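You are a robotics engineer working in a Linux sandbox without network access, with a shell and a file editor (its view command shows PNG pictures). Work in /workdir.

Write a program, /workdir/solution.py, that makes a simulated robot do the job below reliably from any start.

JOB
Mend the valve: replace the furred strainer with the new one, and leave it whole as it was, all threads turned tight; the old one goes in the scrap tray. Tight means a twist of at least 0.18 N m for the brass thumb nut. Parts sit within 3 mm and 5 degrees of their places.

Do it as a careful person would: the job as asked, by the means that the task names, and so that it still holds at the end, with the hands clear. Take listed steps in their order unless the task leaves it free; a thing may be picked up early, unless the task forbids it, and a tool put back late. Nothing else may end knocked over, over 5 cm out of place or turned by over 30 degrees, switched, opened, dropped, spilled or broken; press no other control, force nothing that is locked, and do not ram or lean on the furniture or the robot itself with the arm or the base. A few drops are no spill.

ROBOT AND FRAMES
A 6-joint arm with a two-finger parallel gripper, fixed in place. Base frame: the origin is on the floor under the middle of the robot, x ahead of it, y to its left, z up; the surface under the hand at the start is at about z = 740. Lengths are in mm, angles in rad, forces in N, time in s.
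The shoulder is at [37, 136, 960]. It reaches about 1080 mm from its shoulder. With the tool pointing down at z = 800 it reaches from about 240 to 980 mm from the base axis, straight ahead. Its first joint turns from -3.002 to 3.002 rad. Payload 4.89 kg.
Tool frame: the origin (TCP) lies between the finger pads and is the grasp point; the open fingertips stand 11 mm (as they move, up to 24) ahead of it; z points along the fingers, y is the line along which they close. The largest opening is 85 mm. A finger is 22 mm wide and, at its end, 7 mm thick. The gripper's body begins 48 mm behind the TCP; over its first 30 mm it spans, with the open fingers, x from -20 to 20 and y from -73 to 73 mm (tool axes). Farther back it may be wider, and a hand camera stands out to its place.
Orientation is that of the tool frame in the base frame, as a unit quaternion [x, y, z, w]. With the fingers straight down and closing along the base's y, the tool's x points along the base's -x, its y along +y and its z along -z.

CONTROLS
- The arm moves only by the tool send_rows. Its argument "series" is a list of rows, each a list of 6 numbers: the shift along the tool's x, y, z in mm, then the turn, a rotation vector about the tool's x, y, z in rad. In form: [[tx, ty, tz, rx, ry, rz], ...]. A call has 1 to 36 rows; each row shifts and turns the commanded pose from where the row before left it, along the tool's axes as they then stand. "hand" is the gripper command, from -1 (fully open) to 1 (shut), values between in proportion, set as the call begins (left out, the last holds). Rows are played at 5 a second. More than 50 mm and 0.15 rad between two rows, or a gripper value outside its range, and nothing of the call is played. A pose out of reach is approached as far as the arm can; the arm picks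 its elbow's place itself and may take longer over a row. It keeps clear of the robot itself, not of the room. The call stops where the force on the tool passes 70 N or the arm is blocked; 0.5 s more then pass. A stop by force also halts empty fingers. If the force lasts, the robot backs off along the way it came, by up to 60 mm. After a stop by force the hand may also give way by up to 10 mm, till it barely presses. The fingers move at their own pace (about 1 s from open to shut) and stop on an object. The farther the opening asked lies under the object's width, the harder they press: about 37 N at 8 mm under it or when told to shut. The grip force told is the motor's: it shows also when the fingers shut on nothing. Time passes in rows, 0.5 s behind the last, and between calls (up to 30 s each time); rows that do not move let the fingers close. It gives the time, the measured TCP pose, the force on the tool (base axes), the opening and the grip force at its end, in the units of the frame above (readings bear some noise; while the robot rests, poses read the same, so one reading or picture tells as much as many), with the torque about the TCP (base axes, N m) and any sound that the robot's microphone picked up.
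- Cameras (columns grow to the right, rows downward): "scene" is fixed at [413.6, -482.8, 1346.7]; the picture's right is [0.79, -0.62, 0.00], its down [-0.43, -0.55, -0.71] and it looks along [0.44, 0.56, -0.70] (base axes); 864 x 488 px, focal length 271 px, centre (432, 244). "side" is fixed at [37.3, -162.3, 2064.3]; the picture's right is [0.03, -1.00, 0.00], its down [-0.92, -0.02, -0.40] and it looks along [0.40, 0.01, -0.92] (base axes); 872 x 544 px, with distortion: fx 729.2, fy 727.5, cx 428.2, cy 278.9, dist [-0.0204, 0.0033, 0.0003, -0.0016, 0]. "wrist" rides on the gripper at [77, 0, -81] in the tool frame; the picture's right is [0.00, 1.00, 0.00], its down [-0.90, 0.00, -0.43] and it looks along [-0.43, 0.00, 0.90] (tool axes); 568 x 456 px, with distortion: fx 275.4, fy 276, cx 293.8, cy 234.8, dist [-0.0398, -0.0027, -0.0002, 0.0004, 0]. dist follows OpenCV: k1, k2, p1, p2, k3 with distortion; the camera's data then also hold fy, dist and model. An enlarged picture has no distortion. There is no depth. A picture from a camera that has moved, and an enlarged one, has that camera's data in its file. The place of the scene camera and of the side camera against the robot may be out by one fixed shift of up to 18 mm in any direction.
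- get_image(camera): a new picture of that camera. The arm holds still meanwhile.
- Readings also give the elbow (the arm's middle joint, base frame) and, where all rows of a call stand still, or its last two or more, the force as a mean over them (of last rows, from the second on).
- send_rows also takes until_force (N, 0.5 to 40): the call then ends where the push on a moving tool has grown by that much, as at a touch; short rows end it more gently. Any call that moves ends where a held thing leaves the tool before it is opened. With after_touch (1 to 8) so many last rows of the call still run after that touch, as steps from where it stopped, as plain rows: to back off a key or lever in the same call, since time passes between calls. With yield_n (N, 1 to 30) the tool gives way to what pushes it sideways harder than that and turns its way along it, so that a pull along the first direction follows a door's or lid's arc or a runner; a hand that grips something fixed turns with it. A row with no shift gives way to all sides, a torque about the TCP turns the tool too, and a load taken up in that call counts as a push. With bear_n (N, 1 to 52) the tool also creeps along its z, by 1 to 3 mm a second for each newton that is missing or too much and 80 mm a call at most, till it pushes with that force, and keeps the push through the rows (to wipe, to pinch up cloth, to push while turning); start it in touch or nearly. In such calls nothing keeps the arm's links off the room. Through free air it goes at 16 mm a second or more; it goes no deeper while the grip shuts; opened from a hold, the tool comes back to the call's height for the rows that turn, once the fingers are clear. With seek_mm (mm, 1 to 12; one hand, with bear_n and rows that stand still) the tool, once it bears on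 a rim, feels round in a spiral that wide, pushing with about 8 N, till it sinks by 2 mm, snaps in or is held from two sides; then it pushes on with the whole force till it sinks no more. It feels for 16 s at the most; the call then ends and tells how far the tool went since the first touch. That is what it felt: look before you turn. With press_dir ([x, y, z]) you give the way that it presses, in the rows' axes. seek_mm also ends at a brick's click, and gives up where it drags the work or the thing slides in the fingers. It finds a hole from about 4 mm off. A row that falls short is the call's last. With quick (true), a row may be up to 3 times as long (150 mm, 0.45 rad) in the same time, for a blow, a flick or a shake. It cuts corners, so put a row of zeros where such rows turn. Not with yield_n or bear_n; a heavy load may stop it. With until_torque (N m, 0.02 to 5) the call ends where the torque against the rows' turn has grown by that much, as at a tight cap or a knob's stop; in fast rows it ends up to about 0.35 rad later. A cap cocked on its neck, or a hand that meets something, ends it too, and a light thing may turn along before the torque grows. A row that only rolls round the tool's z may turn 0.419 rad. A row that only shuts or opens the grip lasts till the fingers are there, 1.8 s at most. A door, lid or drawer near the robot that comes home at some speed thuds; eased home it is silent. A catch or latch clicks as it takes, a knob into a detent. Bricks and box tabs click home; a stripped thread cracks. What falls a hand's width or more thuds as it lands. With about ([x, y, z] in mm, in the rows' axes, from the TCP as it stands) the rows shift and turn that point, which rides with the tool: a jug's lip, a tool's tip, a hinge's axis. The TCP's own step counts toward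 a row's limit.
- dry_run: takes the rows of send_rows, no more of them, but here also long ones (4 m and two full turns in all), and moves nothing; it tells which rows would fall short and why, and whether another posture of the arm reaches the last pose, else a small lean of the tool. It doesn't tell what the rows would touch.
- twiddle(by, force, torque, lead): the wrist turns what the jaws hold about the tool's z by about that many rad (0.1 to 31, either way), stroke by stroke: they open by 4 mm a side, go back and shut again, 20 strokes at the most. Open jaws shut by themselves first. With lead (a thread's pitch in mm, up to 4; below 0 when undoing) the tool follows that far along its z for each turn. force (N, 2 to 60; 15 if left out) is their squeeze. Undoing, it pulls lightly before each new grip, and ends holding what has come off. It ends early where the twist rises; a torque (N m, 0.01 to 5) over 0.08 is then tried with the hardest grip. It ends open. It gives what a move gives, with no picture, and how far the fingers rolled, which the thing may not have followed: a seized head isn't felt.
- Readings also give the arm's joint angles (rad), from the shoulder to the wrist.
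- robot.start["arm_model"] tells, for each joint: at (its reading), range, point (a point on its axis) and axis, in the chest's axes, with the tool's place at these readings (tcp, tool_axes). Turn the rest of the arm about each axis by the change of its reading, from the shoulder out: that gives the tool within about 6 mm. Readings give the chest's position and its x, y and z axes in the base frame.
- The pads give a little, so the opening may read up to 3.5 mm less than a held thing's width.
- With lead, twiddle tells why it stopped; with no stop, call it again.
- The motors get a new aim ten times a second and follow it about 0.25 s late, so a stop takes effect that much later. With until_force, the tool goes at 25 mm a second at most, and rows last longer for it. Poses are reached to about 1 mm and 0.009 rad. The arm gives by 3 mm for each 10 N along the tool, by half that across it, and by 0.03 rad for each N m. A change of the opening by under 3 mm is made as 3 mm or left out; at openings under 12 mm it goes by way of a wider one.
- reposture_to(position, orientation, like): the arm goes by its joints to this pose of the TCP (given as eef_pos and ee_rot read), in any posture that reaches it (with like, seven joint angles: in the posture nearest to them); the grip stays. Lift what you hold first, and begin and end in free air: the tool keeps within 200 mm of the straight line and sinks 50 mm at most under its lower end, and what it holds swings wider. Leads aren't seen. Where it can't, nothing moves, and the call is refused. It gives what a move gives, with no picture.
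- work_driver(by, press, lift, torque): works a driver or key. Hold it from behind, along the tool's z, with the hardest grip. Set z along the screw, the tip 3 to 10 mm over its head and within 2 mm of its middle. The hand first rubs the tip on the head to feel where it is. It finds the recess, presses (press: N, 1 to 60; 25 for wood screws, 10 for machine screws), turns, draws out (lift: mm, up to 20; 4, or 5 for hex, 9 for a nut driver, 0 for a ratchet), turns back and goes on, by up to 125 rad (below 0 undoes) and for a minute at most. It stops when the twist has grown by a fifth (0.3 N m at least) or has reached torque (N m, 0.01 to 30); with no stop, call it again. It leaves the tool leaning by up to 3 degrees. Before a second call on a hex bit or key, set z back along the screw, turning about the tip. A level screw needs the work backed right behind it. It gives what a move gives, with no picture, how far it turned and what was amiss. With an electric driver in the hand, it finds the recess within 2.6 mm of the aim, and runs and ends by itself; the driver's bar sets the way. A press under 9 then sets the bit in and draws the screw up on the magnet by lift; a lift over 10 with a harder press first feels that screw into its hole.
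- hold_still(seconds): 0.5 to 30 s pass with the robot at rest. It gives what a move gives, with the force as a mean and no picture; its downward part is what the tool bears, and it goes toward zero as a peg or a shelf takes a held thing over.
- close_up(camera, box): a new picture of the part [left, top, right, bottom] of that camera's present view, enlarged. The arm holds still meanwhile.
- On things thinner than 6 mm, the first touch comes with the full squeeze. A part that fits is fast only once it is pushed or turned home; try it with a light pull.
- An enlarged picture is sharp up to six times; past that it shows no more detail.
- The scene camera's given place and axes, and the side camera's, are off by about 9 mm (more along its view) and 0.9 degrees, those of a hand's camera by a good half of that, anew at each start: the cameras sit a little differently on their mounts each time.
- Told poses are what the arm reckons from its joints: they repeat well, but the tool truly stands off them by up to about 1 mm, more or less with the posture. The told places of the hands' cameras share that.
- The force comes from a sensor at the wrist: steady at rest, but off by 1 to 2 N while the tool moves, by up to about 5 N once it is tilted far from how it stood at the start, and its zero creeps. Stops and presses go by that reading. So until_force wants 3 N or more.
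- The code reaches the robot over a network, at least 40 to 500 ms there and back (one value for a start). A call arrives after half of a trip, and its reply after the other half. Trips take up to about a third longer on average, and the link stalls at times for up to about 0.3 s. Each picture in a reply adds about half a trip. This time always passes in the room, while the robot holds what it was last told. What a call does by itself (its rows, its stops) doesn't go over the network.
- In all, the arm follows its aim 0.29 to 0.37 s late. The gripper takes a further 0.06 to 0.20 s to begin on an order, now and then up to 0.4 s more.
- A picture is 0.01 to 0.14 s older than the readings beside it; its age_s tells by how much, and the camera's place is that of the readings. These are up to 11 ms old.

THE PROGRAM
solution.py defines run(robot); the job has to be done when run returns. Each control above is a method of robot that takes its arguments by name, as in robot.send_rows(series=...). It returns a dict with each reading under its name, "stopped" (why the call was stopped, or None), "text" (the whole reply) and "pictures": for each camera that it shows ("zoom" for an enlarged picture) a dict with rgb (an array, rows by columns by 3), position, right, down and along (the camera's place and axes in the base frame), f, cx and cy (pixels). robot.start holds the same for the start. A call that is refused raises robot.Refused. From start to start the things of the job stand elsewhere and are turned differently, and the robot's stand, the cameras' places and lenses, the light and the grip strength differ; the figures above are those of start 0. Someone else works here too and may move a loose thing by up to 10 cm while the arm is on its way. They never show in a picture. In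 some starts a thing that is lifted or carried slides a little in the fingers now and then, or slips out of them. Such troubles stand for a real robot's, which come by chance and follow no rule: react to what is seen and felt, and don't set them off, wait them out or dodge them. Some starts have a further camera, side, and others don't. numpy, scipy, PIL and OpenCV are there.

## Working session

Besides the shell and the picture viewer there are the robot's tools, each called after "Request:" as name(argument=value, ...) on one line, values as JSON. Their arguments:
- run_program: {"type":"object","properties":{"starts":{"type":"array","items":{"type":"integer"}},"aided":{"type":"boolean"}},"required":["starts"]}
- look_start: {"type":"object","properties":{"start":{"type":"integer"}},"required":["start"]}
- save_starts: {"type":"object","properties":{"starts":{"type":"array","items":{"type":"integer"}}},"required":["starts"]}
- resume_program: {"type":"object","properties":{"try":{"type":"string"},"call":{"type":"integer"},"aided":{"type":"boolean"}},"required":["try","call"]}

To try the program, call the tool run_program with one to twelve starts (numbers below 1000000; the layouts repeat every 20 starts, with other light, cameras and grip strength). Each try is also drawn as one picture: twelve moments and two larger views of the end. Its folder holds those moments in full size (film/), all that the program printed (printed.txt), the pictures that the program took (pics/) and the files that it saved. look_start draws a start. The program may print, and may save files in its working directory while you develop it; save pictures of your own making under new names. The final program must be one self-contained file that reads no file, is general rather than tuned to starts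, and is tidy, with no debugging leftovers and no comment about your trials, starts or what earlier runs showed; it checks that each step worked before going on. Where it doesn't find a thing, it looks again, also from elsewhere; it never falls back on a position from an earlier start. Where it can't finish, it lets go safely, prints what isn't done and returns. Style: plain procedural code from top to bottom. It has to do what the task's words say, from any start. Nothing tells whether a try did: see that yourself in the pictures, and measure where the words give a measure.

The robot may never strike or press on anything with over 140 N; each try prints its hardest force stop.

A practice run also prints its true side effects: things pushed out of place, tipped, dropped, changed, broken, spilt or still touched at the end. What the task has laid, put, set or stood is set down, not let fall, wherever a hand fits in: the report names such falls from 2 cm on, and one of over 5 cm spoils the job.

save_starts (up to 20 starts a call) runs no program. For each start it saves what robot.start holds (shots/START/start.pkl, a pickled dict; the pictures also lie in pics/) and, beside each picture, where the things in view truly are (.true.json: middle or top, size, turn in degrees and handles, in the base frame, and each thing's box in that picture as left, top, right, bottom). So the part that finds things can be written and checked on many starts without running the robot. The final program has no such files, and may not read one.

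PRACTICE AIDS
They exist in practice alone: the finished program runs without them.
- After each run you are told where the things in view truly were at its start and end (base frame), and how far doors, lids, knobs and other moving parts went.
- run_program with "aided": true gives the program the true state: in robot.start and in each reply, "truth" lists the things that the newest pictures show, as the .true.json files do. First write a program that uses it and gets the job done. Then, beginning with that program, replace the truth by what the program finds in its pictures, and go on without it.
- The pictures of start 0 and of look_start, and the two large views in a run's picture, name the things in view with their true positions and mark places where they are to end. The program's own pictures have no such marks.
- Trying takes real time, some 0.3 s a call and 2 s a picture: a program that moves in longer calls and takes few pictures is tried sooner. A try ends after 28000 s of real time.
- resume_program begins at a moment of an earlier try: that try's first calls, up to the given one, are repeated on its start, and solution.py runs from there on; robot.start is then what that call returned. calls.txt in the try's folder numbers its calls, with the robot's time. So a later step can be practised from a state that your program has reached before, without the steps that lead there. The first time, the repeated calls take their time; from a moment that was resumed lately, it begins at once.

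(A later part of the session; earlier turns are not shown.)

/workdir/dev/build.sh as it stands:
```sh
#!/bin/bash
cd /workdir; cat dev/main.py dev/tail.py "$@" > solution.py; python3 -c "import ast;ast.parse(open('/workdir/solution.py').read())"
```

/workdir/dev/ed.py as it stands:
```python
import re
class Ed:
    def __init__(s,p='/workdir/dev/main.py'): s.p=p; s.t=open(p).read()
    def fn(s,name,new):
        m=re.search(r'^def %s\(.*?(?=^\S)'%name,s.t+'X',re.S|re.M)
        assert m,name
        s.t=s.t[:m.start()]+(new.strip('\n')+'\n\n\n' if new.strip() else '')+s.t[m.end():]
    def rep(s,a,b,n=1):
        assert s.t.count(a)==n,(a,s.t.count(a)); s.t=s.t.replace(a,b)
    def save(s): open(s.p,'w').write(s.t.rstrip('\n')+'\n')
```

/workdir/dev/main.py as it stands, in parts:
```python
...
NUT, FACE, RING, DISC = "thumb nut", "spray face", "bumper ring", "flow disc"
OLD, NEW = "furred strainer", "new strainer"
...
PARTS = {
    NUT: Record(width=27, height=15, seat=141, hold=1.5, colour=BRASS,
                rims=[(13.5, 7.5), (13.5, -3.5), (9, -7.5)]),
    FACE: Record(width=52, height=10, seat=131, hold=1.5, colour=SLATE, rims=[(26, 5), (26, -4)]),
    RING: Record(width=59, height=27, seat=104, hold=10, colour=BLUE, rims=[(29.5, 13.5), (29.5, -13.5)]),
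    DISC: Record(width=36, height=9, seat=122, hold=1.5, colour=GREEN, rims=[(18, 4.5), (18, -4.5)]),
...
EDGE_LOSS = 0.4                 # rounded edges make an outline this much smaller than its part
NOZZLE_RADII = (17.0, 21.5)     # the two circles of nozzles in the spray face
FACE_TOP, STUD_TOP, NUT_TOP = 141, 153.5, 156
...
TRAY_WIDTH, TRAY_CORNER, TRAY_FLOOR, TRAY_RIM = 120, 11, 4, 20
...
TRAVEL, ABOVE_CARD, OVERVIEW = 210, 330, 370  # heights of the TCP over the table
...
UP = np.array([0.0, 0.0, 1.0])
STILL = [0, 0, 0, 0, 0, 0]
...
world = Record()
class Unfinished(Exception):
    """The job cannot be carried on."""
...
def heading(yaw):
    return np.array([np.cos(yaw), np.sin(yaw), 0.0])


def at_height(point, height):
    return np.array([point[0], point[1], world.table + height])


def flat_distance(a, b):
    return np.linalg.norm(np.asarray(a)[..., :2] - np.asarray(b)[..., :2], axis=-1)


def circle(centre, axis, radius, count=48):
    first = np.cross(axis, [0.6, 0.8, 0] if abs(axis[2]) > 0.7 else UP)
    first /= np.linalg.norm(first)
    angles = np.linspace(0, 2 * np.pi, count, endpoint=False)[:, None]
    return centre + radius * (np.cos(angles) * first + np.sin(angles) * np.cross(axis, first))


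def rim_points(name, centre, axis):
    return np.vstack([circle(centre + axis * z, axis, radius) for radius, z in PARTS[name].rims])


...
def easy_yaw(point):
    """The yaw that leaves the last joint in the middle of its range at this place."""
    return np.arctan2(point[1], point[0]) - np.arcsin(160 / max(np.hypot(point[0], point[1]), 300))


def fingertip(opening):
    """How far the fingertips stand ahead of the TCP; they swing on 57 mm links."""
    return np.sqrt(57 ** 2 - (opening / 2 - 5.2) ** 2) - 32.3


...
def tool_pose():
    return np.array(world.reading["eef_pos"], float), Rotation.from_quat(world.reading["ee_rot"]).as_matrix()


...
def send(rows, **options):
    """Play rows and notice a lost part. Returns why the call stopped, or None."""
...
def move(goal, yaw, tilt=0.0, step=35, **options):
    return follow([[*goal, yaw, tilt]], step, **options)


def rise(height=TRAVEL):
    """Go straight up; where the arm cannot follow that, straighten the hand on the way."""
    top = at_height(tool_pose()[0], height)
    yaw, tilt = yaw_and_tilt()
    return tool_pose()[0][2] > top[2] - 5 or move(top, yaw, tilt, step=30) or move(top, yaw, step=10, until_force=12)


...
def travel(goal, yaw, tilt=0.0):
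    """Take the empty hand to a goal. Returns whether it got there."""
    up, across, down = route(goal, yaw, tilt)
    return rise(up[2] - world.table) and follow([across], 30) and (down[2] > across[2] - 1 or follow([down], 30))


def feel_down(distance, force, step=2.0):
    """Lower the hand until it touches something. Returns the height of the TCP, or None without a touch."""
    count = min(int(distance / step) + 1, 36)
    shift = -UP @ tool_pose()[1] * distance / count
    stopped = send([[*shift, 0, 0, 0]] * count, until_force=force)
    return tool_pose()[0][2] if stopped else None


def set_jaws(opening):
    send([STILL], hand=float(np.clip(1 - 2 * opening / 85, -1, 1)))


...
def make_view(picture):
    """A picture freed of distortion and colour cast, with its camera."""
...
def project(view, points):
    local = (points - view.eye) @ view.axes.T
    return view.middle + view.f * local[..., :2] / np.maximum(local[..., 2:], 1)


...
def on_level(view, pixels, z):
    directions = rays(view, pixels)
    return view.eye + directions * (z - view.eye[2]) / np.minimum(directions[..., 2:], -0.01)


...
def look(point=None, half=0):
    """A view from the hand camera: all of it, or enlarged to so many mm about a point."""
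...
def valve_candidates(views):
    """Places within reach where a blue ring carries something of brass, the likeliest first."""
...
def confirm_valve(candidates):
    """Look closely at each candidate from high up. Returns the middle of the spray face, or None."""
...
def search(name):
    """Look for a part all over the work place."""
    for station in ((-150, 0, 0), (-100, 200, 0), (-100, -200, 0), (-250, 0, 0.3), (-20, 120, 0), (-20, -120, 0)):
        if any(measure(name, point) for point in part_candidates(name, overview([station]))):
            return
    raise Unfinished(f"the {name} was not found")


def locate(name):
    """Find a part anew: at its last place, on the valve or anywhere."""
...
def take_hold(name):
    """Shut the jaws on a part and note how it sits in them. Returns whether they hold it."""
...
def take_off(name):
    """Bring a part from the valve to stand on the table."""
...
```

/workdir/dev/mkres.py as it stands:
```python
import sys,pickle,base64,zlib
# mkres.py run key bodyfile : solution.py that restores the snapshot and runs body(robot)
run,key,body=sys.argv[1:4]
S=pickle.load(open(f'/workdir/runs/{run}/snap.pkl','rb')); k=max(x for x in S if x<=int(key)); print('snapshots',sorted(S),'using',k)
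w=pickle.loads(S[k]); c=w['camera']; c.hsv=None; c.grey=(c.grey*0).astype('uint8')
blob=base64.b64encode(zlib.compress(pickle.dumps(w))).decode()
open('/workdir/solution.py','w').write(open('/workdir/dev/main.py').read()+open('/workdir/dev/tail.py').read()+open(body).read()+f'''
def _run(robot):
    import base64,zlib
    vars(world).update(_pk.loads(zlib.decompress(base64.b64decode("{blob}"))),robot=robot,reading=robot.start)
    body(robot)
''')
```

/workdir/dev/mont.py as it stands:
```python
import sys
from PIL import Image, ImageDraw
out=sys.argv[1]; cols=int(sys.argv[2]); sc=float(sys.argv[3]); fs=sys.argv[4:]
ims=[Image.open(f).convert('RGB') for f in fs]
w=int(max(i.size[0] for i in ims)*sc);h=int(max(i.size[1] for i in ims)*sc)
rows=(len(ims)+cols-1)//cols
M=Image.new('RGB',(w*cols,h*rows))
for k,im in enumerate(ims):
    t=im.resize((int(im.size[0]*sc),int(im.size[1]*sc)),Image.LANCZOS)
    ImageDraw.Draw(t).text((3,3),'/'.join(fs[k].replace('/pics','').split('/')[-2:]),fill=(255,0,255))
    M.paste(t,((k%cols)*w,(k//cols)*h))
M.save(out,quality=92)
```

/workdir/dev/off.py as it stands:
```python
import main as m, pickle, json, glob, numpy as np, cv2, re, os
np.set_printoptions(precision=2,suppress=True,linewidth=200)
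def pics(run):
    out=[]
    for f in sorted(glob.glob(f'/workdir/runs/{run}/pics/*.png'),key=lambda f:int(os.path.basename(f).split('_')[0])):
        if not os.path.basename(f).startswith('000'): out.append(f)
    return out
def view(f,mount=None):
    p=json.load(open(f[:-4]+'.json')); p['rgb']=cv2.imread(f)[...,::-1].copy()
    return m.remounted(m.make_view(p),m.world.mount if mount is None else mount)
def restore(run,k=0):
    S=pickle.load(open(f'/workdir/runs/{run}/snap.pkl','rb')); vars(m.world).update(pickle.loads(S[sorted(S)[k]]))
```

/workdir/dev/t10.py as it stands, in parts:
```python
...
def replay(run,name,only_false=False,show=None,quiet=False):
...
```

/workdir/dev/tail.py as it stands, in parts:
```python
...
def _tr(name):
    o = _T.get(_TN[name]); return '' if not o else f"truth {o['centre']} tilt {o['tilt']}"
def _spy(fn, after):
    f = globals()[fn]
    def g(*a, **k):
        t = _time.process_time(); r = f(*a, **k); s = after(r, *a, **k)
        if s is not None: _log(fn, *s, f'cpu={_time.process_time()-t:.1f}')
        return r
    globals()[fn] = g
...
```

View /workdir/v/a.jpg

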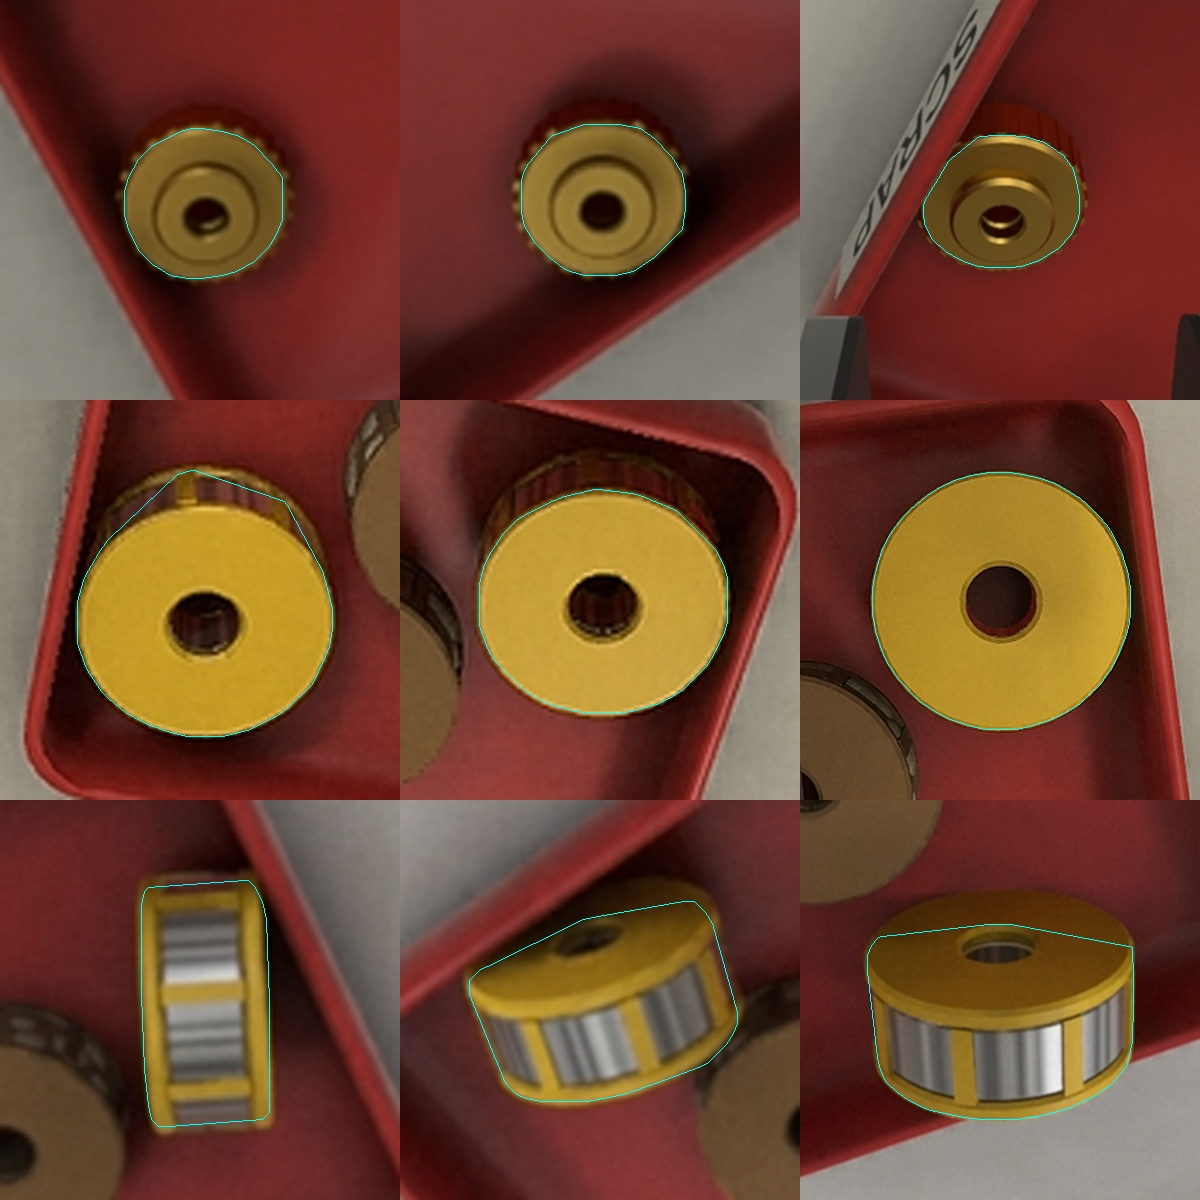

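```bash
cd /workdir/dev && cat > e2.py <<'EOF'
from ed import Ed
e=Ed()
e.fn('in_tray','''
def in_tray(name):
    centre = world.places[name][0]
    return over_tray(centre) and centre[2] < world.table + TRAY_FLOOR + PARTS[name].width / 2 + 8
''')
e.rep('''def find_tray():''','''def over_tray(point):
    rim = world.tray[:, :2].astype(np.float32)
    return cv2.pointPolygonTest(rim, (float(point[0]), float(point[1])), True) > 6


def find_tray():''')
e.fn('model_points','''
def model_points(name, centre, axis, blob):
    """The points of a part that make up this kind of outline. In the tray, shiny parts look red below."""
    if blob.of_nozzles:
        facing = axis * np.sign(axis @ (blob.view.eye - centre))
        return circle(centre + facing * PARTS[name].height / 2, axis, NOZZLE_RADII[1] + EDGE_LOSS)
    points = rim_points(name, centre, axis)
    return points[points[:, 2] > centre[2] - 2] if name in (NUT, NEW) and over_tray(centre) else points
''')
e.rep('''    if name == NUT and best.place[0][2] < world.table + PARTS[NUT].height / 2 - 2:
''','''    floor = world.table + TRAY_FLOOR * over_tray(centre)
    if name == NUT and best.place[0][2] < floor + PARTS[NUT].height / 2 - 2:
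''')
e.fn('drag_inward','''
def drag_inward(name):
    """Draw a part out of the tray's corner with the shut fingertips on its top, to make room for the jaws."""
    centre, radius = world.places[name][0], PARTS[name].width / 2
    inward = (world.tray.mean(axis=0) - centre) * [1, 1, 0] / flat_distance(world.tray.mean(axis=0), centre)
    rise()
    set_jaws(0)
    above = centre + inward * (radius - 11) + (radius + 10 + fingertip(0)) * UP
    if travel(above, easy_yaw(centre)) and feel_down(radius + 10, 4) is not None:
        send([STILL] * 3 + [[*(1.5 * inward @ tool_pose()[1]), 0, 0, 0]] * 12, bear_n=5)
    rise()
''')
e.rep('''    short = 0
    if not move(position, yaw, tilt, step=4, until_force=8):
        short = np.linalg.norm(tool_pose()[0] - position)
        send([[0, 0, -2 if short < 8 else -25, 0, 0, 0]])
    if short < 8 and take_hold(name):
        return True
    if in_tray(name):
        drag_inward(name)
    return False
''','''    if not move(position, yaw, tilt, step=4, until_force=8):
        blocked = np.linalg.norm(tool_pose()[0] - position) > 8
        send([[0, 0, -25 if blocked else -2, 0, 0, 0]])
        if blocked:
            if in_tray(name) and flat_distance(world.tray.mean(axis=0), centre) > 25:
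                drag_inward(name)
            return False
    return take_hold(name)
''')
e.save()
EOF
python3 e2.py && python3 - <<'EOF'
import t10
for run,name in (('029_start140','thumb nut'),('029_start138','new strainer'),('029_start147','new strainer'),('029_start135','new strainer'),('029_start139','new strainer')):
    t10.replay(run,name)
EOF
```

```text
029_start140 128 True 180 1 [(0.24, [-0.6, -0.6, -0.9], 180)] []
029_start140 142 True 180 1 [(0.24, [-0.9, -0.9, -1.8], 180)] []
029_start140 161 True 180 2 [(0.27, [-0.5, -0.3, -2.1], 180)] []
029_start140 175 True 180 1 [(0.27, [-0.6, -0.2, -1.7], 180)] []
029_start140 195 True 180 2 [(0.3, [-0.1, 0.1, -1.7], 180)] []
029_start140 211 True 180 1 [(0.35, [-0.3, -0.3, -2.4], 180)] []
029_start140 228 True 180 2 [(0.27, [-0.4, -0.1, -1.9], 180)] []
029_start140 245 True 180 1 [(0.36, [-0.1, -0.2, -2.1], 180)] []
029_start140 261 True 180 1 [(0.26, [-0.6, -0.7, -1.9], 180)] []
029_start140 278 True 180 1 [(0.34, [-0.9, -0.1, -1.6], 180)] []
029_start140 292 True 180 1 [(0.25, [-1.0, -0.3, -2.5], 180)] []
029_start140 308 True 180 1 [(0.37, [-0.7, -0.6, -2.4], 180)] []
029_start138 38 True 0 13 [(0.17, [-0.4, -0.3, -0.8], 0)] []
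029_start138 215 True 0 1 [(0.21, [-0.4, -0.4, -1.1], 0)] [0.76, 7.43]
029_start138 234 False 180 45 [(0.32, [-1.1, 0.7, -1.8], 0)] []
029_start138 241 True 180 4 [(0.62, [-1.1, 0.6, -2.0], 0)] []
029_start138 255 True 180 1 [(0.44, [-1.1, 0.6, -2.2], 0)] []
029_start138 269 True 180 1 [(0.65, [-1.0, 0.6, -2.6], 0)] []
029_start138 285 True 180 1 [(0.48, [-0.8, 0.4, -3.0], 0)] []
029_start138 299 True 180 1 [(0.47, [-0.7, 0.5, -2.7], 0)] []
029_start138 313 True 180 1 [(0.44, [-1.0, 0.5, -2.6], 0)] []
029_start138 329 True 180 1 [(0.48, [-0.6, 0.6, -2.7], 0)] []
029_start138 343 True 180 1 [(0.61, [-0.8, 0.8, -2.4], 0)] []
029_start138 357 True 180 1 [(0.46, [-0.8, 0.8, -2.2], 0)] []
029_start138 373 True 180 1 [(0.66, [-0.6, 0.3, -3.0], 0)] []
029_start138 387 True 180 1 [(0.46, [-0.6, 0.2, -2.9], 0)] []
029_start138 401 True 180 1 [(0.45, [-0.7, 0.3, -2.3], 0)] []
029_start147 38 True 0 1 [(0.28, [0.5, 0.6, -0.8], 0)] [0.55]
029_start147 191 True 0 1 [(0.3, [0.4, 0.6, -0.5], 0)] [0.66, 7.74]
029_start147 214 True 90 1 [(0.4, [-0.2, 0.3, -0.4], 88)] [3.31, 4.09]
029_start147 228 True 90 0 [(0.37, [0.2, 1.0, -0.8], 88)] [2.18, 3.09, 3.69]
029_start147 242 True 90 0 [(0.39, [-0.2, 0.5, -0.8], 90)] [3.06, 3.97]
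029_start147 270 True 180 1 [(0.29, [0.5, 0.8, -0.1], 0)] [0.85, 7.42]
029_start147 291 True 180 1 [(0.19, [1.3, 0.8, -0.6], 0)] [0.47, 0.86, 1.2]
029_start135 38 True 0 5 [(0.17, [0.9, -0.4, -1.4], 0)] []
029_start135 248 True 0 1 [(0.15, [0.8, -0.2, -1.1], 0)] []
029_start135 267 True 0 2 [(0.26, [0.4, -0.2, -0.8], 0)] [12.34]
029_start135 287 True 39 3 [(0.65, [0.6, 0.2, -2.8], 33)] [1.62]
029_start135 310 True 90 13 [(0.48, [-0.1, -0.0, -0.9], 88)] [2.53, 3.74, 6.83]
029_start135 336 True 90 5 [(0.27, [0.1, 0.3, -0.2], 89)] [4.77, 7.56]
029_start135 357 True 180 1 [(0.23, [0.9, 0.4, -1.3], 0)] [7.24]
029_start139 38 True 0 1 [(0.34, [0.4, 0.0, -1.1], 0)] []
029_start139 215 True 0 0 [(0.35, [0.2, -0.1, -0.8], 0)] [0.92]
029_start139 234 True 90 19 [(0.59, [-0.9, 0.2, 0.4], 90)] [2.11, 3.41, 7.38]
029_start139 261 True 90 2 [(0.24, [0.3, -0.1, -0.9], 90)] []
029_start139 282 True 0 1 [(0.35, [-0.4, -0.3, -1.0], 0)] [0.83, 0.89, 1.07]
029_start139 300 True 0 0 [(0.28, [-0.2, -0.4, -1.2], 0)] [7.5]
029_start139 324 False 180 1 [(0.53, [-0.3, -0.5, 0.1], 0)] [4.24, 7.33, 7.36]
029_start139 328 False 180 103 [(0.93, [0.0, -1.0, -0.2], 0)] [7.85, 11.44, 11.76]
029_start139 335 False 180 17 [(0.42, [0.0, -0.3, -0.4], 0)] [7.13]
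029_start139 342 False 180 17 [(0.42, [0.1, -0.3, -0.9], 0)] [7.07]
029_start139 349 False 180 0 [(0.48, [-0.2, -0.5, 0.4], 0)] [4.2, 7.21, 7.29]
029_start139 356 False 180 18 [(0.53, [-0.0, -0.4, -0.6], 0)] [7.0]
029_start139 363 False 180 17 [(0.49, [0.2, -0.4, -0.7], 0)] [7.1]
029_start139 370 False 180 2 [(0.35, [-0.1, -0.6, -0.1], 0)] [0.98, 4.18, 4.79]
```

```bash
cd /workdir && cat runs/02[3-9]_*/log.txt | grep -E " pick .* True" | python3 -c "
import sys,re,collections,numpy as np
D=collections.defaultdict(list)
for l in sys.stdin:
    g=re.search(r'pick (.*?) True \[.*?\] ([\d.]+) ([\d.]+)',l); D[g[1]].append(float(g[2]))
for k,v in D.items(): v=np.sort(v); print(k,len(v),v[:4],np.median(v),v[-5:])
"
cat > dev/b4.py <<'EOF'
_spy('drag_inward', lambda r, n: [n, world.reading['eef_pos'], _tr(n), _T.get('scrap tray', {}).get('top')])
def body(robot):
    world.held=None; world.places[NUT]=(at_height([474,-430],10),UP)
    locate(NUT); take_off(NUT)
EOF
python3 dev/mkres.py 029_start140 120 dev/b4.py
```

```text
spray face 84 [48.8 50.3 50.3 50.3] 51.2 [52.  52.  52.  52.1 52.1]
bumper ring 92 [56.8 57.  57.1 57.1] 58.0 [58.9 58.9 58.9 58.9 59.2]
flow disc 94 [34.7 34.7 34.7 34.8] 35.5 [36.1 36.1 36.1 36.1 36.1]
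furred strainer 44 [38.4 38.7 38.7 38.7] 39.2 [40. 40. 40. 40. 40.]
new strainer 54 [38.5 38.7 38.7 38.7] 39.5 [40.  40.  40.  40.  40.7]
thumb nut 67 [25.9 25.9 25.9 25.9] 26.7 [26.9 26.9 27.  27.1 28.1]
snapshots [38] using 38
```

Request:
resume_program(try="029_start140", call=120, aided=true)

```text
start 140: the program ran to its end; ended at 378 s after 97 calls; force stops 0; side effects: none; picture: runs/032_start140/film.png
truly, at the start (base frame, mm): new strainer middle [416.0, 70.0, 749.0], turned 71.0 degrees; blue bumper ring middle [509.0, -90.0, 858.0], turned -90.0 degrees; spray face middle [509.0, -90.0, 876.0], turned -90.0 degrees; brass thumb nut middle [509.0, -90.0, 889.0], turned -90.0 degrees; scrap tray top [488.0, -362.0, 744.0], turned -65.0 degrees
truly, at the end (base frame, mm): new strainer middle [416.0, 70.0, 749.0], turned 71.0 degrees; blue bumper ring middle [509.0, -90.0, 858.0], turned -90.0 degrees; spray face middle [509.0, -90.0, 876.0], turned -90.0 degrees; brass thumb nut middle [670.0, -24.0, 747.0], turned 117.0 degrees; scrap tray top [487.0, -365.0, 744.0], turned -65.0 degrees; leaflet middle [864.0, -134.0, 873.0], turned -110.0 degrees; scrap tray middle [487.0, -365.0, 752.0], turned -65.0 degrees
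```

```bash
cd /workdir && cut -c1-170 runs/032_start140/log.txt | grep -v -E "tray_outline|carry|feel_down|measure"
```

```text
[5 t=218] fit_part    thumb nut [ 450.47 -383.77  749.41] [ 0.  0. -1.] 0.22 cpu=0.1
[9 t=229] fit_part    thumb nut [ 450.14 -383.7   749.33] [ 0.  0. -1.] 0.21 cpu=0.0
[13 t=235] plan_grip thumb nut 1.5 0.8 cpu=0.5
[17 t=244] fit_pose    hover thumb nut [ 0.18 -0.59  0.  ] 0.32 truth [451.0, -383.0, 751.0] tilt 180 cpu=0.0
[21 t=250] pick thumb nut True [-6.67  0.   20.86] 26.5 31.0 truth [450.0, -384.0, 751.0] tilt 180 cpu=0.6
[26 t=257] set_down False [641.3 -82.2 861. ] cpu=0.1
[32 t=269] fit_part    thumb nut [ 599.07 -130.25  746.37] [ 0.  0. -1.] 0.21 cpu=0.0
[36 t=276] fit_part    thumb nut [ 599.15 -130.27  746.75] [ 0.  0. -1.] 0.2 cpu=0.0
[37 t=276] plan_grip thumb nut -0.6 0.4 cpu=0.6
[41 t=284] fit_pose    hover thumb nut [-0.16  0.27  0.  ] 0.1 truth [599.0, -130.0, 747.0] tilt 180 cpu=0.0
[45 t=290] pick thumb nut True [-5.8  -0.   19.86] 26.9 30.1 truth [600.0, -129.0, 748.0] tilt 180 cpu=0.6
[53 t=301] set_down True [665.  -41.2 796.4] cpu=0.0
[59 t=311] fit_part    thumb nut [670.24 -26.89 746.88] [ 0.  0. -1.] 0.21 cpu=0.0
[60 t=311] plan_grip thumb nut -0.4 -0.8 cpu=0.5
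[67 t=323] pick thumb nut True [ 6.5  -0.   20.26] 26.1 30.8 truth [671.0, -25.0, 748.0] tilt 180 cpu=0.5
[76 t=341] set_down True [679.7  14.  787.5] cpu=0.1
[82 t=353] fit_part    thumb nut [671.04 -25.01 751.67] [-0.29 -0.96  0.04] 0.3 cpu=0.8
[83 t=353] plan_grip thumb nut -1.6 0.8 cpu=0.0
[87 t=360] fit_pose    hover thumb nut [-0.15  0.67  0.  ] 0.29 truth [670.0, -24.0, 753.0] tilt 90 cpu=0.0
[91 t=366] pick thumb nut True [ 6.96  0.   27.46] 26.1 30.5 truth [670.0, -24.0, 753.0] tilt 90 cpu=0.1
[97 t=378] set_down True [680.6   5.9 796. ] cpu=0.0
[97 t=378] take_off thumb nut cpu=3.2
```

```bash
cd /workdir && for d in runs/02[3-9]_*; do echo -n "$(basename $d):$(ls $d/pics | grep -c '^000_side.png') "; done; echo; ls shots | wc -l; for s in shots/*; do echo -n "$(basename $s):$(ls $s/pics | grep -c 'side.png') "; done; echo; grep -h valve_candidates runs/02[3-9]_*/log.txt | cut -c1-90 | head -50
```

```text
023_start101:1 023_start102:1 023_start103:1 023_start104:1 023_start105:1 023_start106:1 024_start107:1 024_start108:1 024_start109:1 024_start110:1 024_start111:1 024_start112:1 024_start113:1 024_start114:1 024_start115:1 024_start116:1 024_start117:1 024_start118:1 025_start110:0 026_start119:1 026_start120:1 026_start121:1 026_start122:1 026_start123:1 026_start124:1 026_start125:1 026_start126:1 027_start127:1 027_start128:1 027_start129:1 027_start130:1 027_start131:1 027_start132:1 027_start133:1 027_start134:1 028_start127:0 029_start135:1 029_start136:1 029_start137:1 029_start138:1 029_start139:1 029_start140:1 029_start143:1 029_start147:1 
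20
0:1 1:1 10:1 11:1 12:1 13:1 14:1 15:1 16:1 17:1 18:1 19:1 2:1 3:1 4:1 5:1 6:1 7:1 8:1 9:1 
[0 t=0] valve_candidates [[545. 121. 881.]
[0 t=0] valve_candidates [[695.  76. 881.]
[0 t=0] valve_candidates [[ 543. -666.  881.]
[0 t=0] valve_candidates [[ 670.  -46.  881.]
[0 t=0] valve_candidates [[663.   1. 881.]
[0 t=0] valve_candidates [[517.  -1. 881.]] cpu=0.0
[0 t=0] valve_candidates [[498. -82. 881.]] cpu=0.0
[0 t=0] valve_candidates [[643. 112. 881.]
[0 t=0] valve_candidates [[679.  85. 881.]
[0 t=0] valve_candidates [[562.  17. 881.]] cpu=0.0
[0 t=0] valve_candidates [[617.  52. 881.]
[0 t=0] valve_candidates [[592.  80. 881.]
[0 t=0] valve_candidates [[551. -60. 881.]] cpu=0.0
[0 t=0] valve_candidates [[655.  41. 881.]
[0 t=0] valve_candidates [[517.  42. 881.]
[0 t=0] valve_candidates [[665.  25. 881.]
[0 t=0] valve_candidates [[663.  12. 881.]
[0 t=0] valve_candidates [[613.  68. 881.]] cpu=0.0
[0 t=0] valve_candidates [[542.  69. 881.]
[0 t=0] valve_candidates [[506. -89. 881.]] cpu=0.0
[0 t=0] valve_candidates [[550. 123. 881.]
[0 t=0] valve_candidates [[714.  47. 881.]
[0 t=0] valve_candidates [[ 564. -654.  881.]] cpu=0.0
[0 t=0] valve_candidates [[ 682.  -30.  881.]
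[0 t=0] valve_candidates [[664. -23. 881.]
[0 t=0] valve_candidates [[505.   7. 881.]
[0 t=0] valve_candidates [[502. -67. 881.]
[0 t=0] valve_candidates [[643.  95. 881.]
[0 t=0] valve_candidates [[675.  65. 881.]] cpu=0.0
[0 t=0] valve_candidates [[ 550.   17.  881.]
[0 t=0] valve_candidates [[604.  69. 881.]] cpu=0.0
[0 t=0] valve_candidates [[624.  68. 881.]] cpu=0.0
[0 t=0] valve_candidates [[566. -39. 881.]
[0 t=0] valve_candidates [[674. -15. 881.]] cpu=0.0
[0 t=0] valve_candidates [[514.  81. 881.]] cpu=0.0
[0 t=0] valve_candidates [[660.   6. 881.]] cpu=0.0
[0 t=0] valve_candidates [[643.  19. 881.]] cpu=0.0
[0 t=0] valve_candidates [[609.  54. 881.]
[0 t=0] valve_candidates [[568.  48. 881.]] cpu=0.0
[0 t=0] valve_candidates [[ 506. -100.  881.]] cpu=0.0
[0 t=0] valve_candidates [[ 556. -659.  881.]] cpu=0.0
[0 t=0] valve_candidates [[525. -50. 881.]ls: cannot access 'runs/028_start127/pics': No such file or directory
```

```bash
cd /workdir/dev && cat > t12.py <<'EOF'
from off import *
m.world.table=740.; m.world.mount=np.zeros(6)
for d in sorted(glob.glob('../runs/02[34679]_*')):
    run=os.path.basename(d); restore(run,0); valve=m.world.valve; m.world.table=740.
    out=[]
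    for cams in (('scene',),('wrist',),('scene','wrist'),('scene','wrist','side')):
        V=[view(f'{d}/pics/000_{c}.png',np.zeros(6)) for c in cams]
        C=m.valve_candidates(V); D=[round(float(m.flat_distance(c,valve))) for c in C]
        out.append(D[:4])
    print(run,int(run[-3:])%20,*out)
EOF
python3 t12.py
```

```text
023_start101 1 [27] [25, 330] [27, 330] [27, 330, 374]
023_start102 2 [26] [45] [26] [26, 258]
023_start103 3 [30] [] [30] [30, 164]
023_start104 4 [20] [30] [20] [20, 255]
023_start105 5 [14, 238] [] [14, 238] [14, 238]
023_start106 6 [18] [16] [18] [18]
024_start107 7 [29] [25] [29] [29]
024_start108 8 [32] [23] [32] [32, 213]
024_start109 9 [46] [18] [46] [46, 164]
024_start110 10 [13] [6] [13] [13]
024_start111 11 [8, 275] [22] [8, 275] [8, 275]
024_start112 12 [39, 191] [27] [39, 191] [39, 191]
024_start113 13 [29] [24] [29] [29]
024_start114 14 [41] [20] [31] [31, 268]
024_start115 15 [13, 196] [15] [13, 196] [13, 196]
024_start116 16 [11, 256] [25] [11, 256] [11, 256]
024_start117 17 [11] [29] [11] [11, 201]
024_start118 18 [12] [21] [12] [12]
026_start119 19 [33] [22] [33] [33, 149]
026_start120 0 [20] [22] [20] [20]
026_start121 1 [28] [25] [28] [28, 362]
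026_start122 2 [12, 261] [16, 229] [12, 261] [12, 261]
026_start123 3 [11] [] [11] [11]
026_start124 4 [17, 228] [14] [17, 228] [17, 228, 268]
026_start125 5 [22] [22] [22] [22, 230]
026_start126 6 [20, 243] [13] [20, 243] [20, 243]
027_start127 7 [17] [31] [17] [17, 271]
027_start128 8 [33] [] [33] [33, 228]
027_start129 9 [47] [23] [47] [47]
027_start130 10 [28, 247] [23] [28, 247] [28, 247, 280]
027_start131 11 [5] [18] [5] [5]
027_start132 12 [29] [26] [29] [29]
027_start133 13 [9] [4] [9] [9, 182]
027_start134 14 [29] [31] [29] [29]
029_start135 15 [19] [16] [19] [19]
029_start136 16 [14] [26] [14] [14]
029_start137 17 [9] [7] [9] [9]
029_start138 18 [21] [25] [21] [21, 147]
029_start139 19 [13] [22] [13] [13]
029_start140 0 [25] [29] [25] [25]
029_start143 3 [18] [23] [18] [18]
029_start147 7 [18] [10] [18] [18, 274]
```

```bash
cd /workdir && ls v | head -80; ls runs/024_start110/pics | head -40 | tr '\n' ' '
```

```text
a.jpg
b.jpg
lay.jpg
m_scene0.jpg
m_scene1.jpg
m_side0.jpg
m_side1.jpg
m_wrist0.jpg
m_wrist1.jpg
000_scene.json 000_scene.png 000_side.json 000_side.png 000_wrist.json 000_wrist.png 002_zoom.json 002_zoom.png 004_zoom.json 004_zoom.png 007_zoom.json 007_zoom.png 010_zoom.json 010_zoom.png 013_zoom.json 013_zoom.png 016_zoom.json 016_zoom.png 018_zoom.json 018_zoom.png 021_zoom.json 021_zoom.png 031_wrist.json 031_wrist.png 034_wrist.json 034_wrist.png 036_wrist.json 036_wrist.png 039_wrist.json 039_wrist.png 041_wrist.json 041_wrist.png 044_wrist.json 044_wrist.png 046_zoom.json 046_zoom.png 049_zoom.json 049_zoom.png 200_wrist.json 200_wrist.png 
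```

```bash
cd /workdir && cat > dev/b5.py <<'EOF'
_vc = valve_candidates; _K=[0]
def valve_candidates(views):
    _K[0]+=1
    return [] if _K[0]==1 else _vc(views)
def take_off_nut():
    c = world.card.mean(0); yaw=np.arctan2(*(c-world.valve)[1::-1])
    travel(at_height(world.valve-120*heading(yaw),330),yaw,-0.35)
    r=world.robot.get_image(camera='wrist')['pictures']['wrist']; v=make_view(r); px=project(v,c)
    cv2.imwrite('card.png',world.robot.close_up(camera='wrist',box=[int(max(px[0]-170,0)),int(max(px[1]-110,0)),int(min(px[0]+170,567)),int(px[1]+130)])['pictures']['zoom']['rgb'][...,::-1])
    raise Unfinished('test')
EOF
cd dev && python3 - <<'EOF'
from ed import Ed
e=Ed()
e.rep('''    return abs(world.reading["opening"] - PARTS[name].width + 0.7) < 2.8''','''    return -3.5 < world.reading["opening"] - PARTS[name].width < 1.5''')
e.save()
EOF
./build.sh dev/b5.py
```

```text
(no output)
```

Request:
run_program(starts=[200,203,205,208], aided=true)

```text
start 200: the program ran to its end; ended at 66 s after 45 calls; force stops 0; side effects: none; picture: runs/033_start200/film.png
truly, at the start (base frame, mm): new strainer middle [416.0, 70.0, 749.0], turned 71.0 degrees; blue bumper ring middle [509.0, -90.0, 858.0], turned -90.0 degrees; spray face middle [509.0, -90.0, 876.0], turned -90.0 degrees; brass thumb nut middle [509.0, -90.0, 889.0], turned -90.0 degrees; scrap tray top [488.0, -362.0, 744.0], turned -65.0 degrees; leaflet middle [864.0, -134.0, 873.0], turned -110.0 degrees
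truly, at the end (base frame, mm): new strainer middle [416.0, 70.0, 749.0], turned 71.0 degrees; blue bumper ring middle [509.0, -90.0, 858.0], turned -90.0 degrees; spray face middle [509.0, -90.0, 876.0], turned -90.0 degrees; brass thumb nut middle [509.0, -90.0, 889.0], turned -90.0 degrees; scrap tray top [488.0, -362.0, 744.0], turned -65.0 degrees; scrap tray middle [488.0, -362.0, 752.0], turned -65.0 degrees
Stopped: 468 is not a number from 0 to 456. Not done: take off the thumb nut, take off the spray face, take off the bumper ring, take off the flow disc, scrap the furred strainer, put on the new strainer, put on the flow disc, put on the bumper ring, put on the spray face, tighten the thumb nut.

start 203: the program ran to its end; ended at 24 s after 11 calls; force stops 0; side effects: none; picture: runs/033_start203/film.png
truly, at the start (base frame, mm): new strainer middle [537.0, -734.0, 749.0], turned 3.0 degrees; blue bumper ring middle [560.0, -659.0, 858.0], turned -180.0 degrees; spray face middle [560.0, -659.0, 876.0], turned -180.0 degrees; brass thumb nut middle [560.0, -659.0, 889.0], turned -180.0 degrees; scrap tray top [258.0, -696.0, 744.0], turned 162.0 degrees
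truly, at the end (base frame, mm): new strainer middle [537.0, -734.0, 749.0], turned 3.0 degrees; blue bumper ring middle [560.0, -659.0, 858.0], turned -180.0 degrees; spray face middle [560.0, -659.0, 876.0], turned -180.0 degrees; brass thumb nut middle [560.0, -659.0, 889.0], turned -180.0 degrees; scrap tray top [258.0, -696.0, 744.0], turned 162.0 degrees
Stopped: the valve was not found. Not done: find the valve, measure the valve, survey the table, take off the thumb nut, take off the spray face, take off the bumper ring, take off the flow disc, scrap the furred strainer, put on the new strainer, put on the flow disc, put on the bumper ring, put on the spray face, tighten the thumb nut.

start 205: the program ran to its end; ended at 69 s after 45 calls; force stops 0; side effects: none; picture: runs/033_start205/film.png
truly, at the start (base frame, mm): new strainer middle [568.0, 179.0, 749.0], turned 135.0 degrees; blue bumper ring middle [659.0, 10.0, 858.0], turned -90.0 degrees; spray face middle [659.0, 10.0, 876.0], turned -90.0 degrees; brass thumb nut middle [659.0, 10.0, 889.0], turned -90.0 degrees; scrap tray top [667.0, -193.0, 744.0], turned -61.0 degrees
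truly, at the end (base frame, mm): new strainer middle [568.0, 179.0, 749.0], turned 135.0 degrees; blue bumper ring middle [659.0, 10.0, 858.0], turned -90.0 degrees; spray face middle [659.0, 10.0, 876.0], turned -90.0 degrees; brass thumb nut middle [659.0, 10.0, 889.0], turned -90.0 degrees; scrap tray top [667.0, -193.0, 744.0], turned -61.0 degrees; scrap tray middle [667.0, -193.0, 752.0], turned -61.0 degrees
Stopped: 458 is not a number from 0 to 456. Not done: take off the thumb nut, take off the spray face, take off the bumper ring, take off the flow disc, scrap the furred strainer, put on the new strainer, put on the flow disc, put on the bumper ring, put on the spray face, tighten the thumb nut.

start 208: the program ran to its end; ended at 67 s after 45 calls; force stops 0; side effects: none; picture: runs/033_start208/film.png
truly, at the start (base frame, mm): new strainer middle [692.0, 236.0, 749.0], turned 90.0 degrees; blue bumper ring middle [659.0, 110.0, 858.0], turned -90.0 degrees; spray face middle [659.0, 110.0, 876.0], turned -90.0 degrees; brass thumb nut middle [659.0, 110.0, 889.0], turned -90.0 degrees; scrap tray top [789.0, -116.0, 744.0], turned -90.0 degrees
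truly, at the end (base frame, mm): new strainer middle [692.0, 236.0, 749.0], turned 90.0 degrees; blue bumper ring middle [659.0, 110.0, 858.0], turned -90.0 degrees; spray face middle [659.0, 110.0, 876.0], turned -90.0 degrees; brass thumb nut middle [659.0, 110.0, 889.0], turned -90.0 degrees; scrap tray top [789.0, -116.0, 744.0], turned -90.0 degrees; scrap tray middle [789.0, -116.0, 752.0], turned -90.0 degrees
Stopped: test. Not done: take off the thumb nut, take off the spray face, take off the bumper ring, take off the flow disc, scrap the furred strainer, put on the new strainer, put on the flow disc, put on the bumper ring, put on the spray face, tighten the thumb nut.
```

```bash
cd /workdir && cat runs/033_start203/log.txt; ls runs/033_start203/pics; python3 dev/mont.py v/a.jpg 3 0.8 runs/033_start203/pics/00[1-9]_wrist.png runs/033_start203/pics/01*_wrist.png runs/033_start208/card.png
```

```text
[2 t=4] valve_candidates [] cpu=0.0
[4 t=7] valve_candidates [] cpu=0.0
[6 t=12] valve_candidates [] cpu=0.0
[8 t=18] valve_candidates [] cpu=0.0
[10 t=22] valve_candidates [] cpu=0.0
000_scene.json
000_scene.png
000_side.json
000_side.png
000_wrist.json
000_wrist.png
002_wrist.json
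002_wrist.png
005_wrist.json
005_wrist.png
007_wrist.json
007_wrist.png
011_wrist.json
011_wrist.png
013_wrist.json
013_wrist.png
```

View /workdir/v/a.jpg

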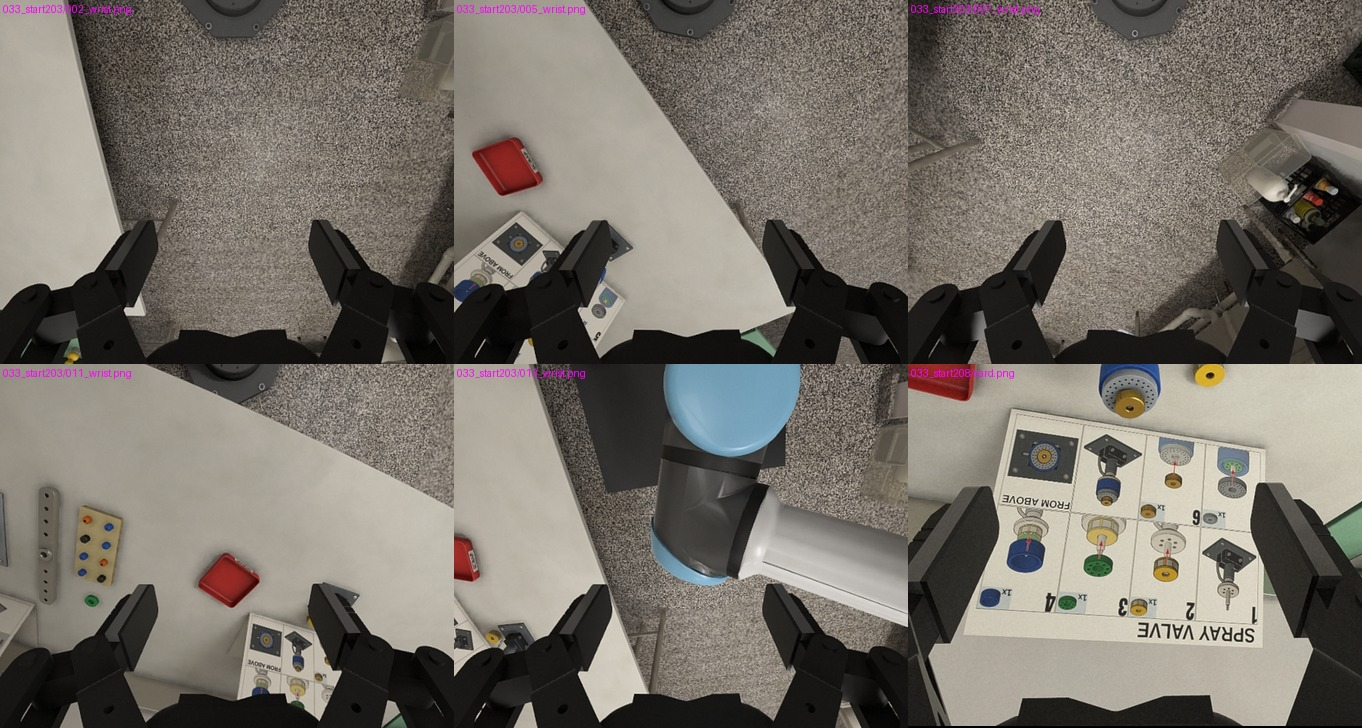

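View /workdir/runs/033_start208/card.png

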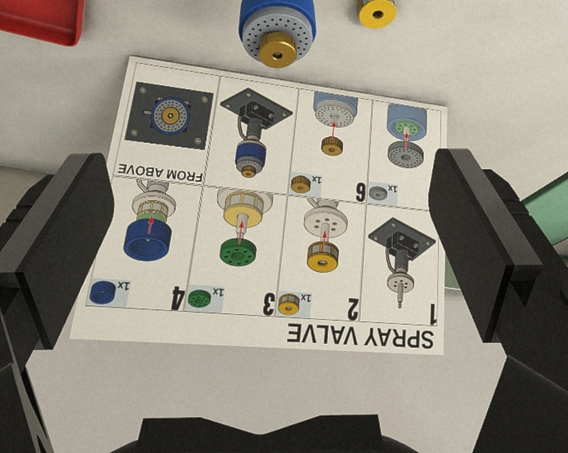

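```bash
cd /workdir/dev && python3 - <<'EOF'
from ed import Ed
e=Ed()
e.fn('find_valve','''
def find_valve():
    """Look for the valve in the first pictures, and else sweep the hand camera over the table."""
    views = [make_view(picture) for picture in world.robot.start["pictures"].values()]
    face = confirm_valve(valve_candidates(views))
    ahead = np.arctan2(*world.robot.start["eef_pos"][1::-1])
    for distance, turn in product((620, 760), (0, -0.3, 0.3, -0.6, 0.6, -0.9, 0.9)):
        if face is None:
            travel(at_height(distance * heading(ahead + turn), OVERVIEW), ahead + turn)
            face = confirm_valve(valve_candidates([look()]))
    if face is None:
        raise Unfinished("the valve was not found")
    world.valve, world.table = face, face[2] - FACE_TOP
''')
e.rep('''        except Unfinished:
            feel_down(''','''        except (Unfinished, world.robot.Refused):
            feel_down(''')
e.rep('''            middle, _, angle = cv2.minAreaRect(on_level(view, blob.hull, world.table + TRAY_RIM)[:, :2].astype(np.float32))
''','''            corners = on_level(view, blob.hull, world.table + TRAY_RIM)[:, :2].astype(np.float32)
            middle, _, angle = cv2.minAreaRect(corners)
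''')
e.save()
EOF
awk 'length>120{print FILENAME": "FNR": "length}' main.py
cat > b5.py <<'EOF'
_vc = valve_candidates; _K=[0]
def valve_candidates(views):
    _K[0]+=1
    return [] if _K[0]==1 else _vc(views)
def calibrate():
    print(world.robot.start['eef_pos'], world.valve, _K); raise Unfinished('test')
EOF
./build.sh dev/b5.py
```

```text
(no output)
```

Request:
run_program(starts=[223,221,222,227], aided=true)

```text
start 223: the program ran to its end; ended at 7 s after 5 calls; force stops 0; side effects: none; picture: runs/034_start223/film.png
truly, at the start (base frame, mm): new strainer middle [537.0, -734.0, 749.0], turned 3.0 degrees; blue bumper ring middle [560.0, -659.0, 858.0], turned -180.0 degrees; spray face middle [560.0, -659.0, 876.0], turned -180.0 degrees; brass thumb nut middle [560.0, -659.0, 889.0], turned -180.0 degrees; scrap tray top [258.0, -696.0, 744.0], turned 162.0 degrees
truly, at the end (base frame, mm): new strainer middle [537.0, -734.0, 749.0], turned 3.0 degrees; blue bumper ring middle [560.0, -659.0, 858.0], turned -180.0 degrees; spray face middle [560.0, -659.0, 876.0], turned -180.0 degrees; brass thumb nut middle [560.0, -659.0, 889.0], turned -180.0 degrees; scrap tray top [258.0, -696.0, 744.0], turned 162.0 degrees; leaflet middle [563.0, -875.0, 873.0], turned 180.0 degrees
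[435.3, -226.1, 1102.4] [ 557.36 -657.45  875.13] [2]
Stopped: test. Not done: measure the valve, survey the table, take off the thumb nut, take off the spray face, take off the bumper ring, take off the flow disc, scrap the furred strainer, put on the new strainer, put on the flow disc, put on the bumper ring, put on the spray face, tighten the thumb nut.

start 221: the program ran to its end; ended at 18 s after 11 calls; force stops 0; side effects: none; picture: runs/034_start221/film.png
truly, at the start (base frame, mm): new strainer middle [456.0, 163.0, 749.0], turned -52.0 degrees; blue bumper ring middle [559.0, 110.0, 858.0], turned -90.0 degrees; spray face middle [559.0, 110.0, 876.0], turned -90.0 degrees; brass thumb nut middle [559.0, 110.0, 889.0], turned -90.0 degrees; scrap tray top [694.0, -104.0, 744.0], turned -125.0 degrees; scrap tray middle [694.0, -104.0, 752.0], turned -125.0 degrees
truly, at the end (base frame, mm): new strainer middle [456.0, 163.0, 749.0], turned -52.0 degrees; blue bumper ring middle [559.0, 110.0, 858.0], turned -90.0 degrees; spray face middle [559.0, 110.0, 876.0], turned -90.0 degrees; brass thumb nut middle [559.0, 110.0, 889.0], turned -90.0 degrees; scrap tray top [694.0, -104.0, 744.0], turned -125.0 degrees
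[519.4, -211.2, 1137.7] [552.35 107.81 883.9 ] [4]
Stopped: test. Not done: measure the valve, survey the table, take off the thumb nut, take off the spray face, take off the bumper ring, take off the flow disc, scrap the furred strainer, put on the new strainer, put on the flow disc, put on the bumper ring, put on the spray face, tighten the thumb nut.

start 222: the program ran to its end; ended at 7 s after 5 calls; force stops 0; side effects: none; picture: runs/034_start222/film.png
truly, at the start (base frame, mm): new strainer middle [854.0, 79.0, 749.0], turned -37.0 degrees; blue bumper ring middle [709.0, 60.0, 858.0], turned -90.0 degrees; spray face middle [709.0, 60.0, 876.0], turned -90.0 degrees; brass thumb nut middle [709.0, 60.0, 889.0], turned -90.0 degrees; scrap tray top [617.0, -201.0, 744.0], turned -74.0 degrees; scrap tray middle [617.0, -201.0, 752.0], turned -74.0 degrees
truly, at the end (base frame, mm): new strainer middle [854.0, 79.0, 749.0], turned -37.0 degrees; blue bumper ring middle [709.0, 60.0, 858.0], turned -90.0 degrees; spray face middle [709.0, 60.0, 876.0], turned -90.0 degrees; brass thumb nut middle [709.0, 60.0, 889.0], turned -90.0 degrees; scrap tray top [617.0, -201.0, 744.0], turned -74.0 degrees
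[593.3, -192.7, 1087.1] [711.89  65.94 885.61] [2]
Stopped: test. Not done: measure the valve, survey the table, take off the thumb nut, take off the spray face, take off the bumper ring, take off the flow disc, scrap the furred strainer, put on the new strainer, put on the flow disc, put on the bumper ring, put on the spray face, tighten the thumb nut.

start 227: the program ran to its end; ended at 8 s after 5 calls; force stops 0; side effects: none; picture: runs/034_start227/film.png
truly, at the start (base frame, mm): new strainer middle [524.0, 68.0, 749.0], turned -110.0 degrees; blue bumper ring middle [509.0, -40.0, 858.0], turned -90.0 degrees; spray face middle [509.0, -40.0, 876.0], turned -90.0 degrees; brass thumb nut middle [509.0, -40.0, 889.0], turned -90.0 degrees; scrap tray top [505.0, -242.0, 744.0], turned -105.0 degrees; scrap tray middle [505.0, -242.0, 752.0], turned -105.0 degrees
truly, at the end (base frame, mm): new strainer middle [524.0, 68.0, 749.0], turned -110.0 degrees; blue bumper ring middle [509.0, -40.0, 858.0], turned -90.0 degrees; spray face middle [509.0, -40.0, 876.0], turned -90.0 degrees; brass thumb nut middle [509.0, -40.0, 889.0], turned -90.0 degrees; scrap tray top [505.0, -242.0, 744.0], turned -105.0 degrees; scrap tray middle [505.0, -242.0, 752.0], turned -105.0 degrees
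[455.2, -155.1, 1107.9] [506.77 -39.34 885.96] [2]
Stopped: test. Not done: measure the valve, survey the table, take off the thumb nut, take off the spray face, take off the bumper ring, take off the flow disc, scrap the furred strainer, put on the new strainer, put on the flow disc, put on the bumper ring, put on the spray face, tighten the thumb nut.
```

```bash
cd /workdir && cat >> dev/tail.py <<'EOF'
_spy('drag_inward', lambda r, n: ['!!', n, world.reading['eef_pos'], _tr(n)])
EOF
dev/build.sh
```

```text
(no output)
```

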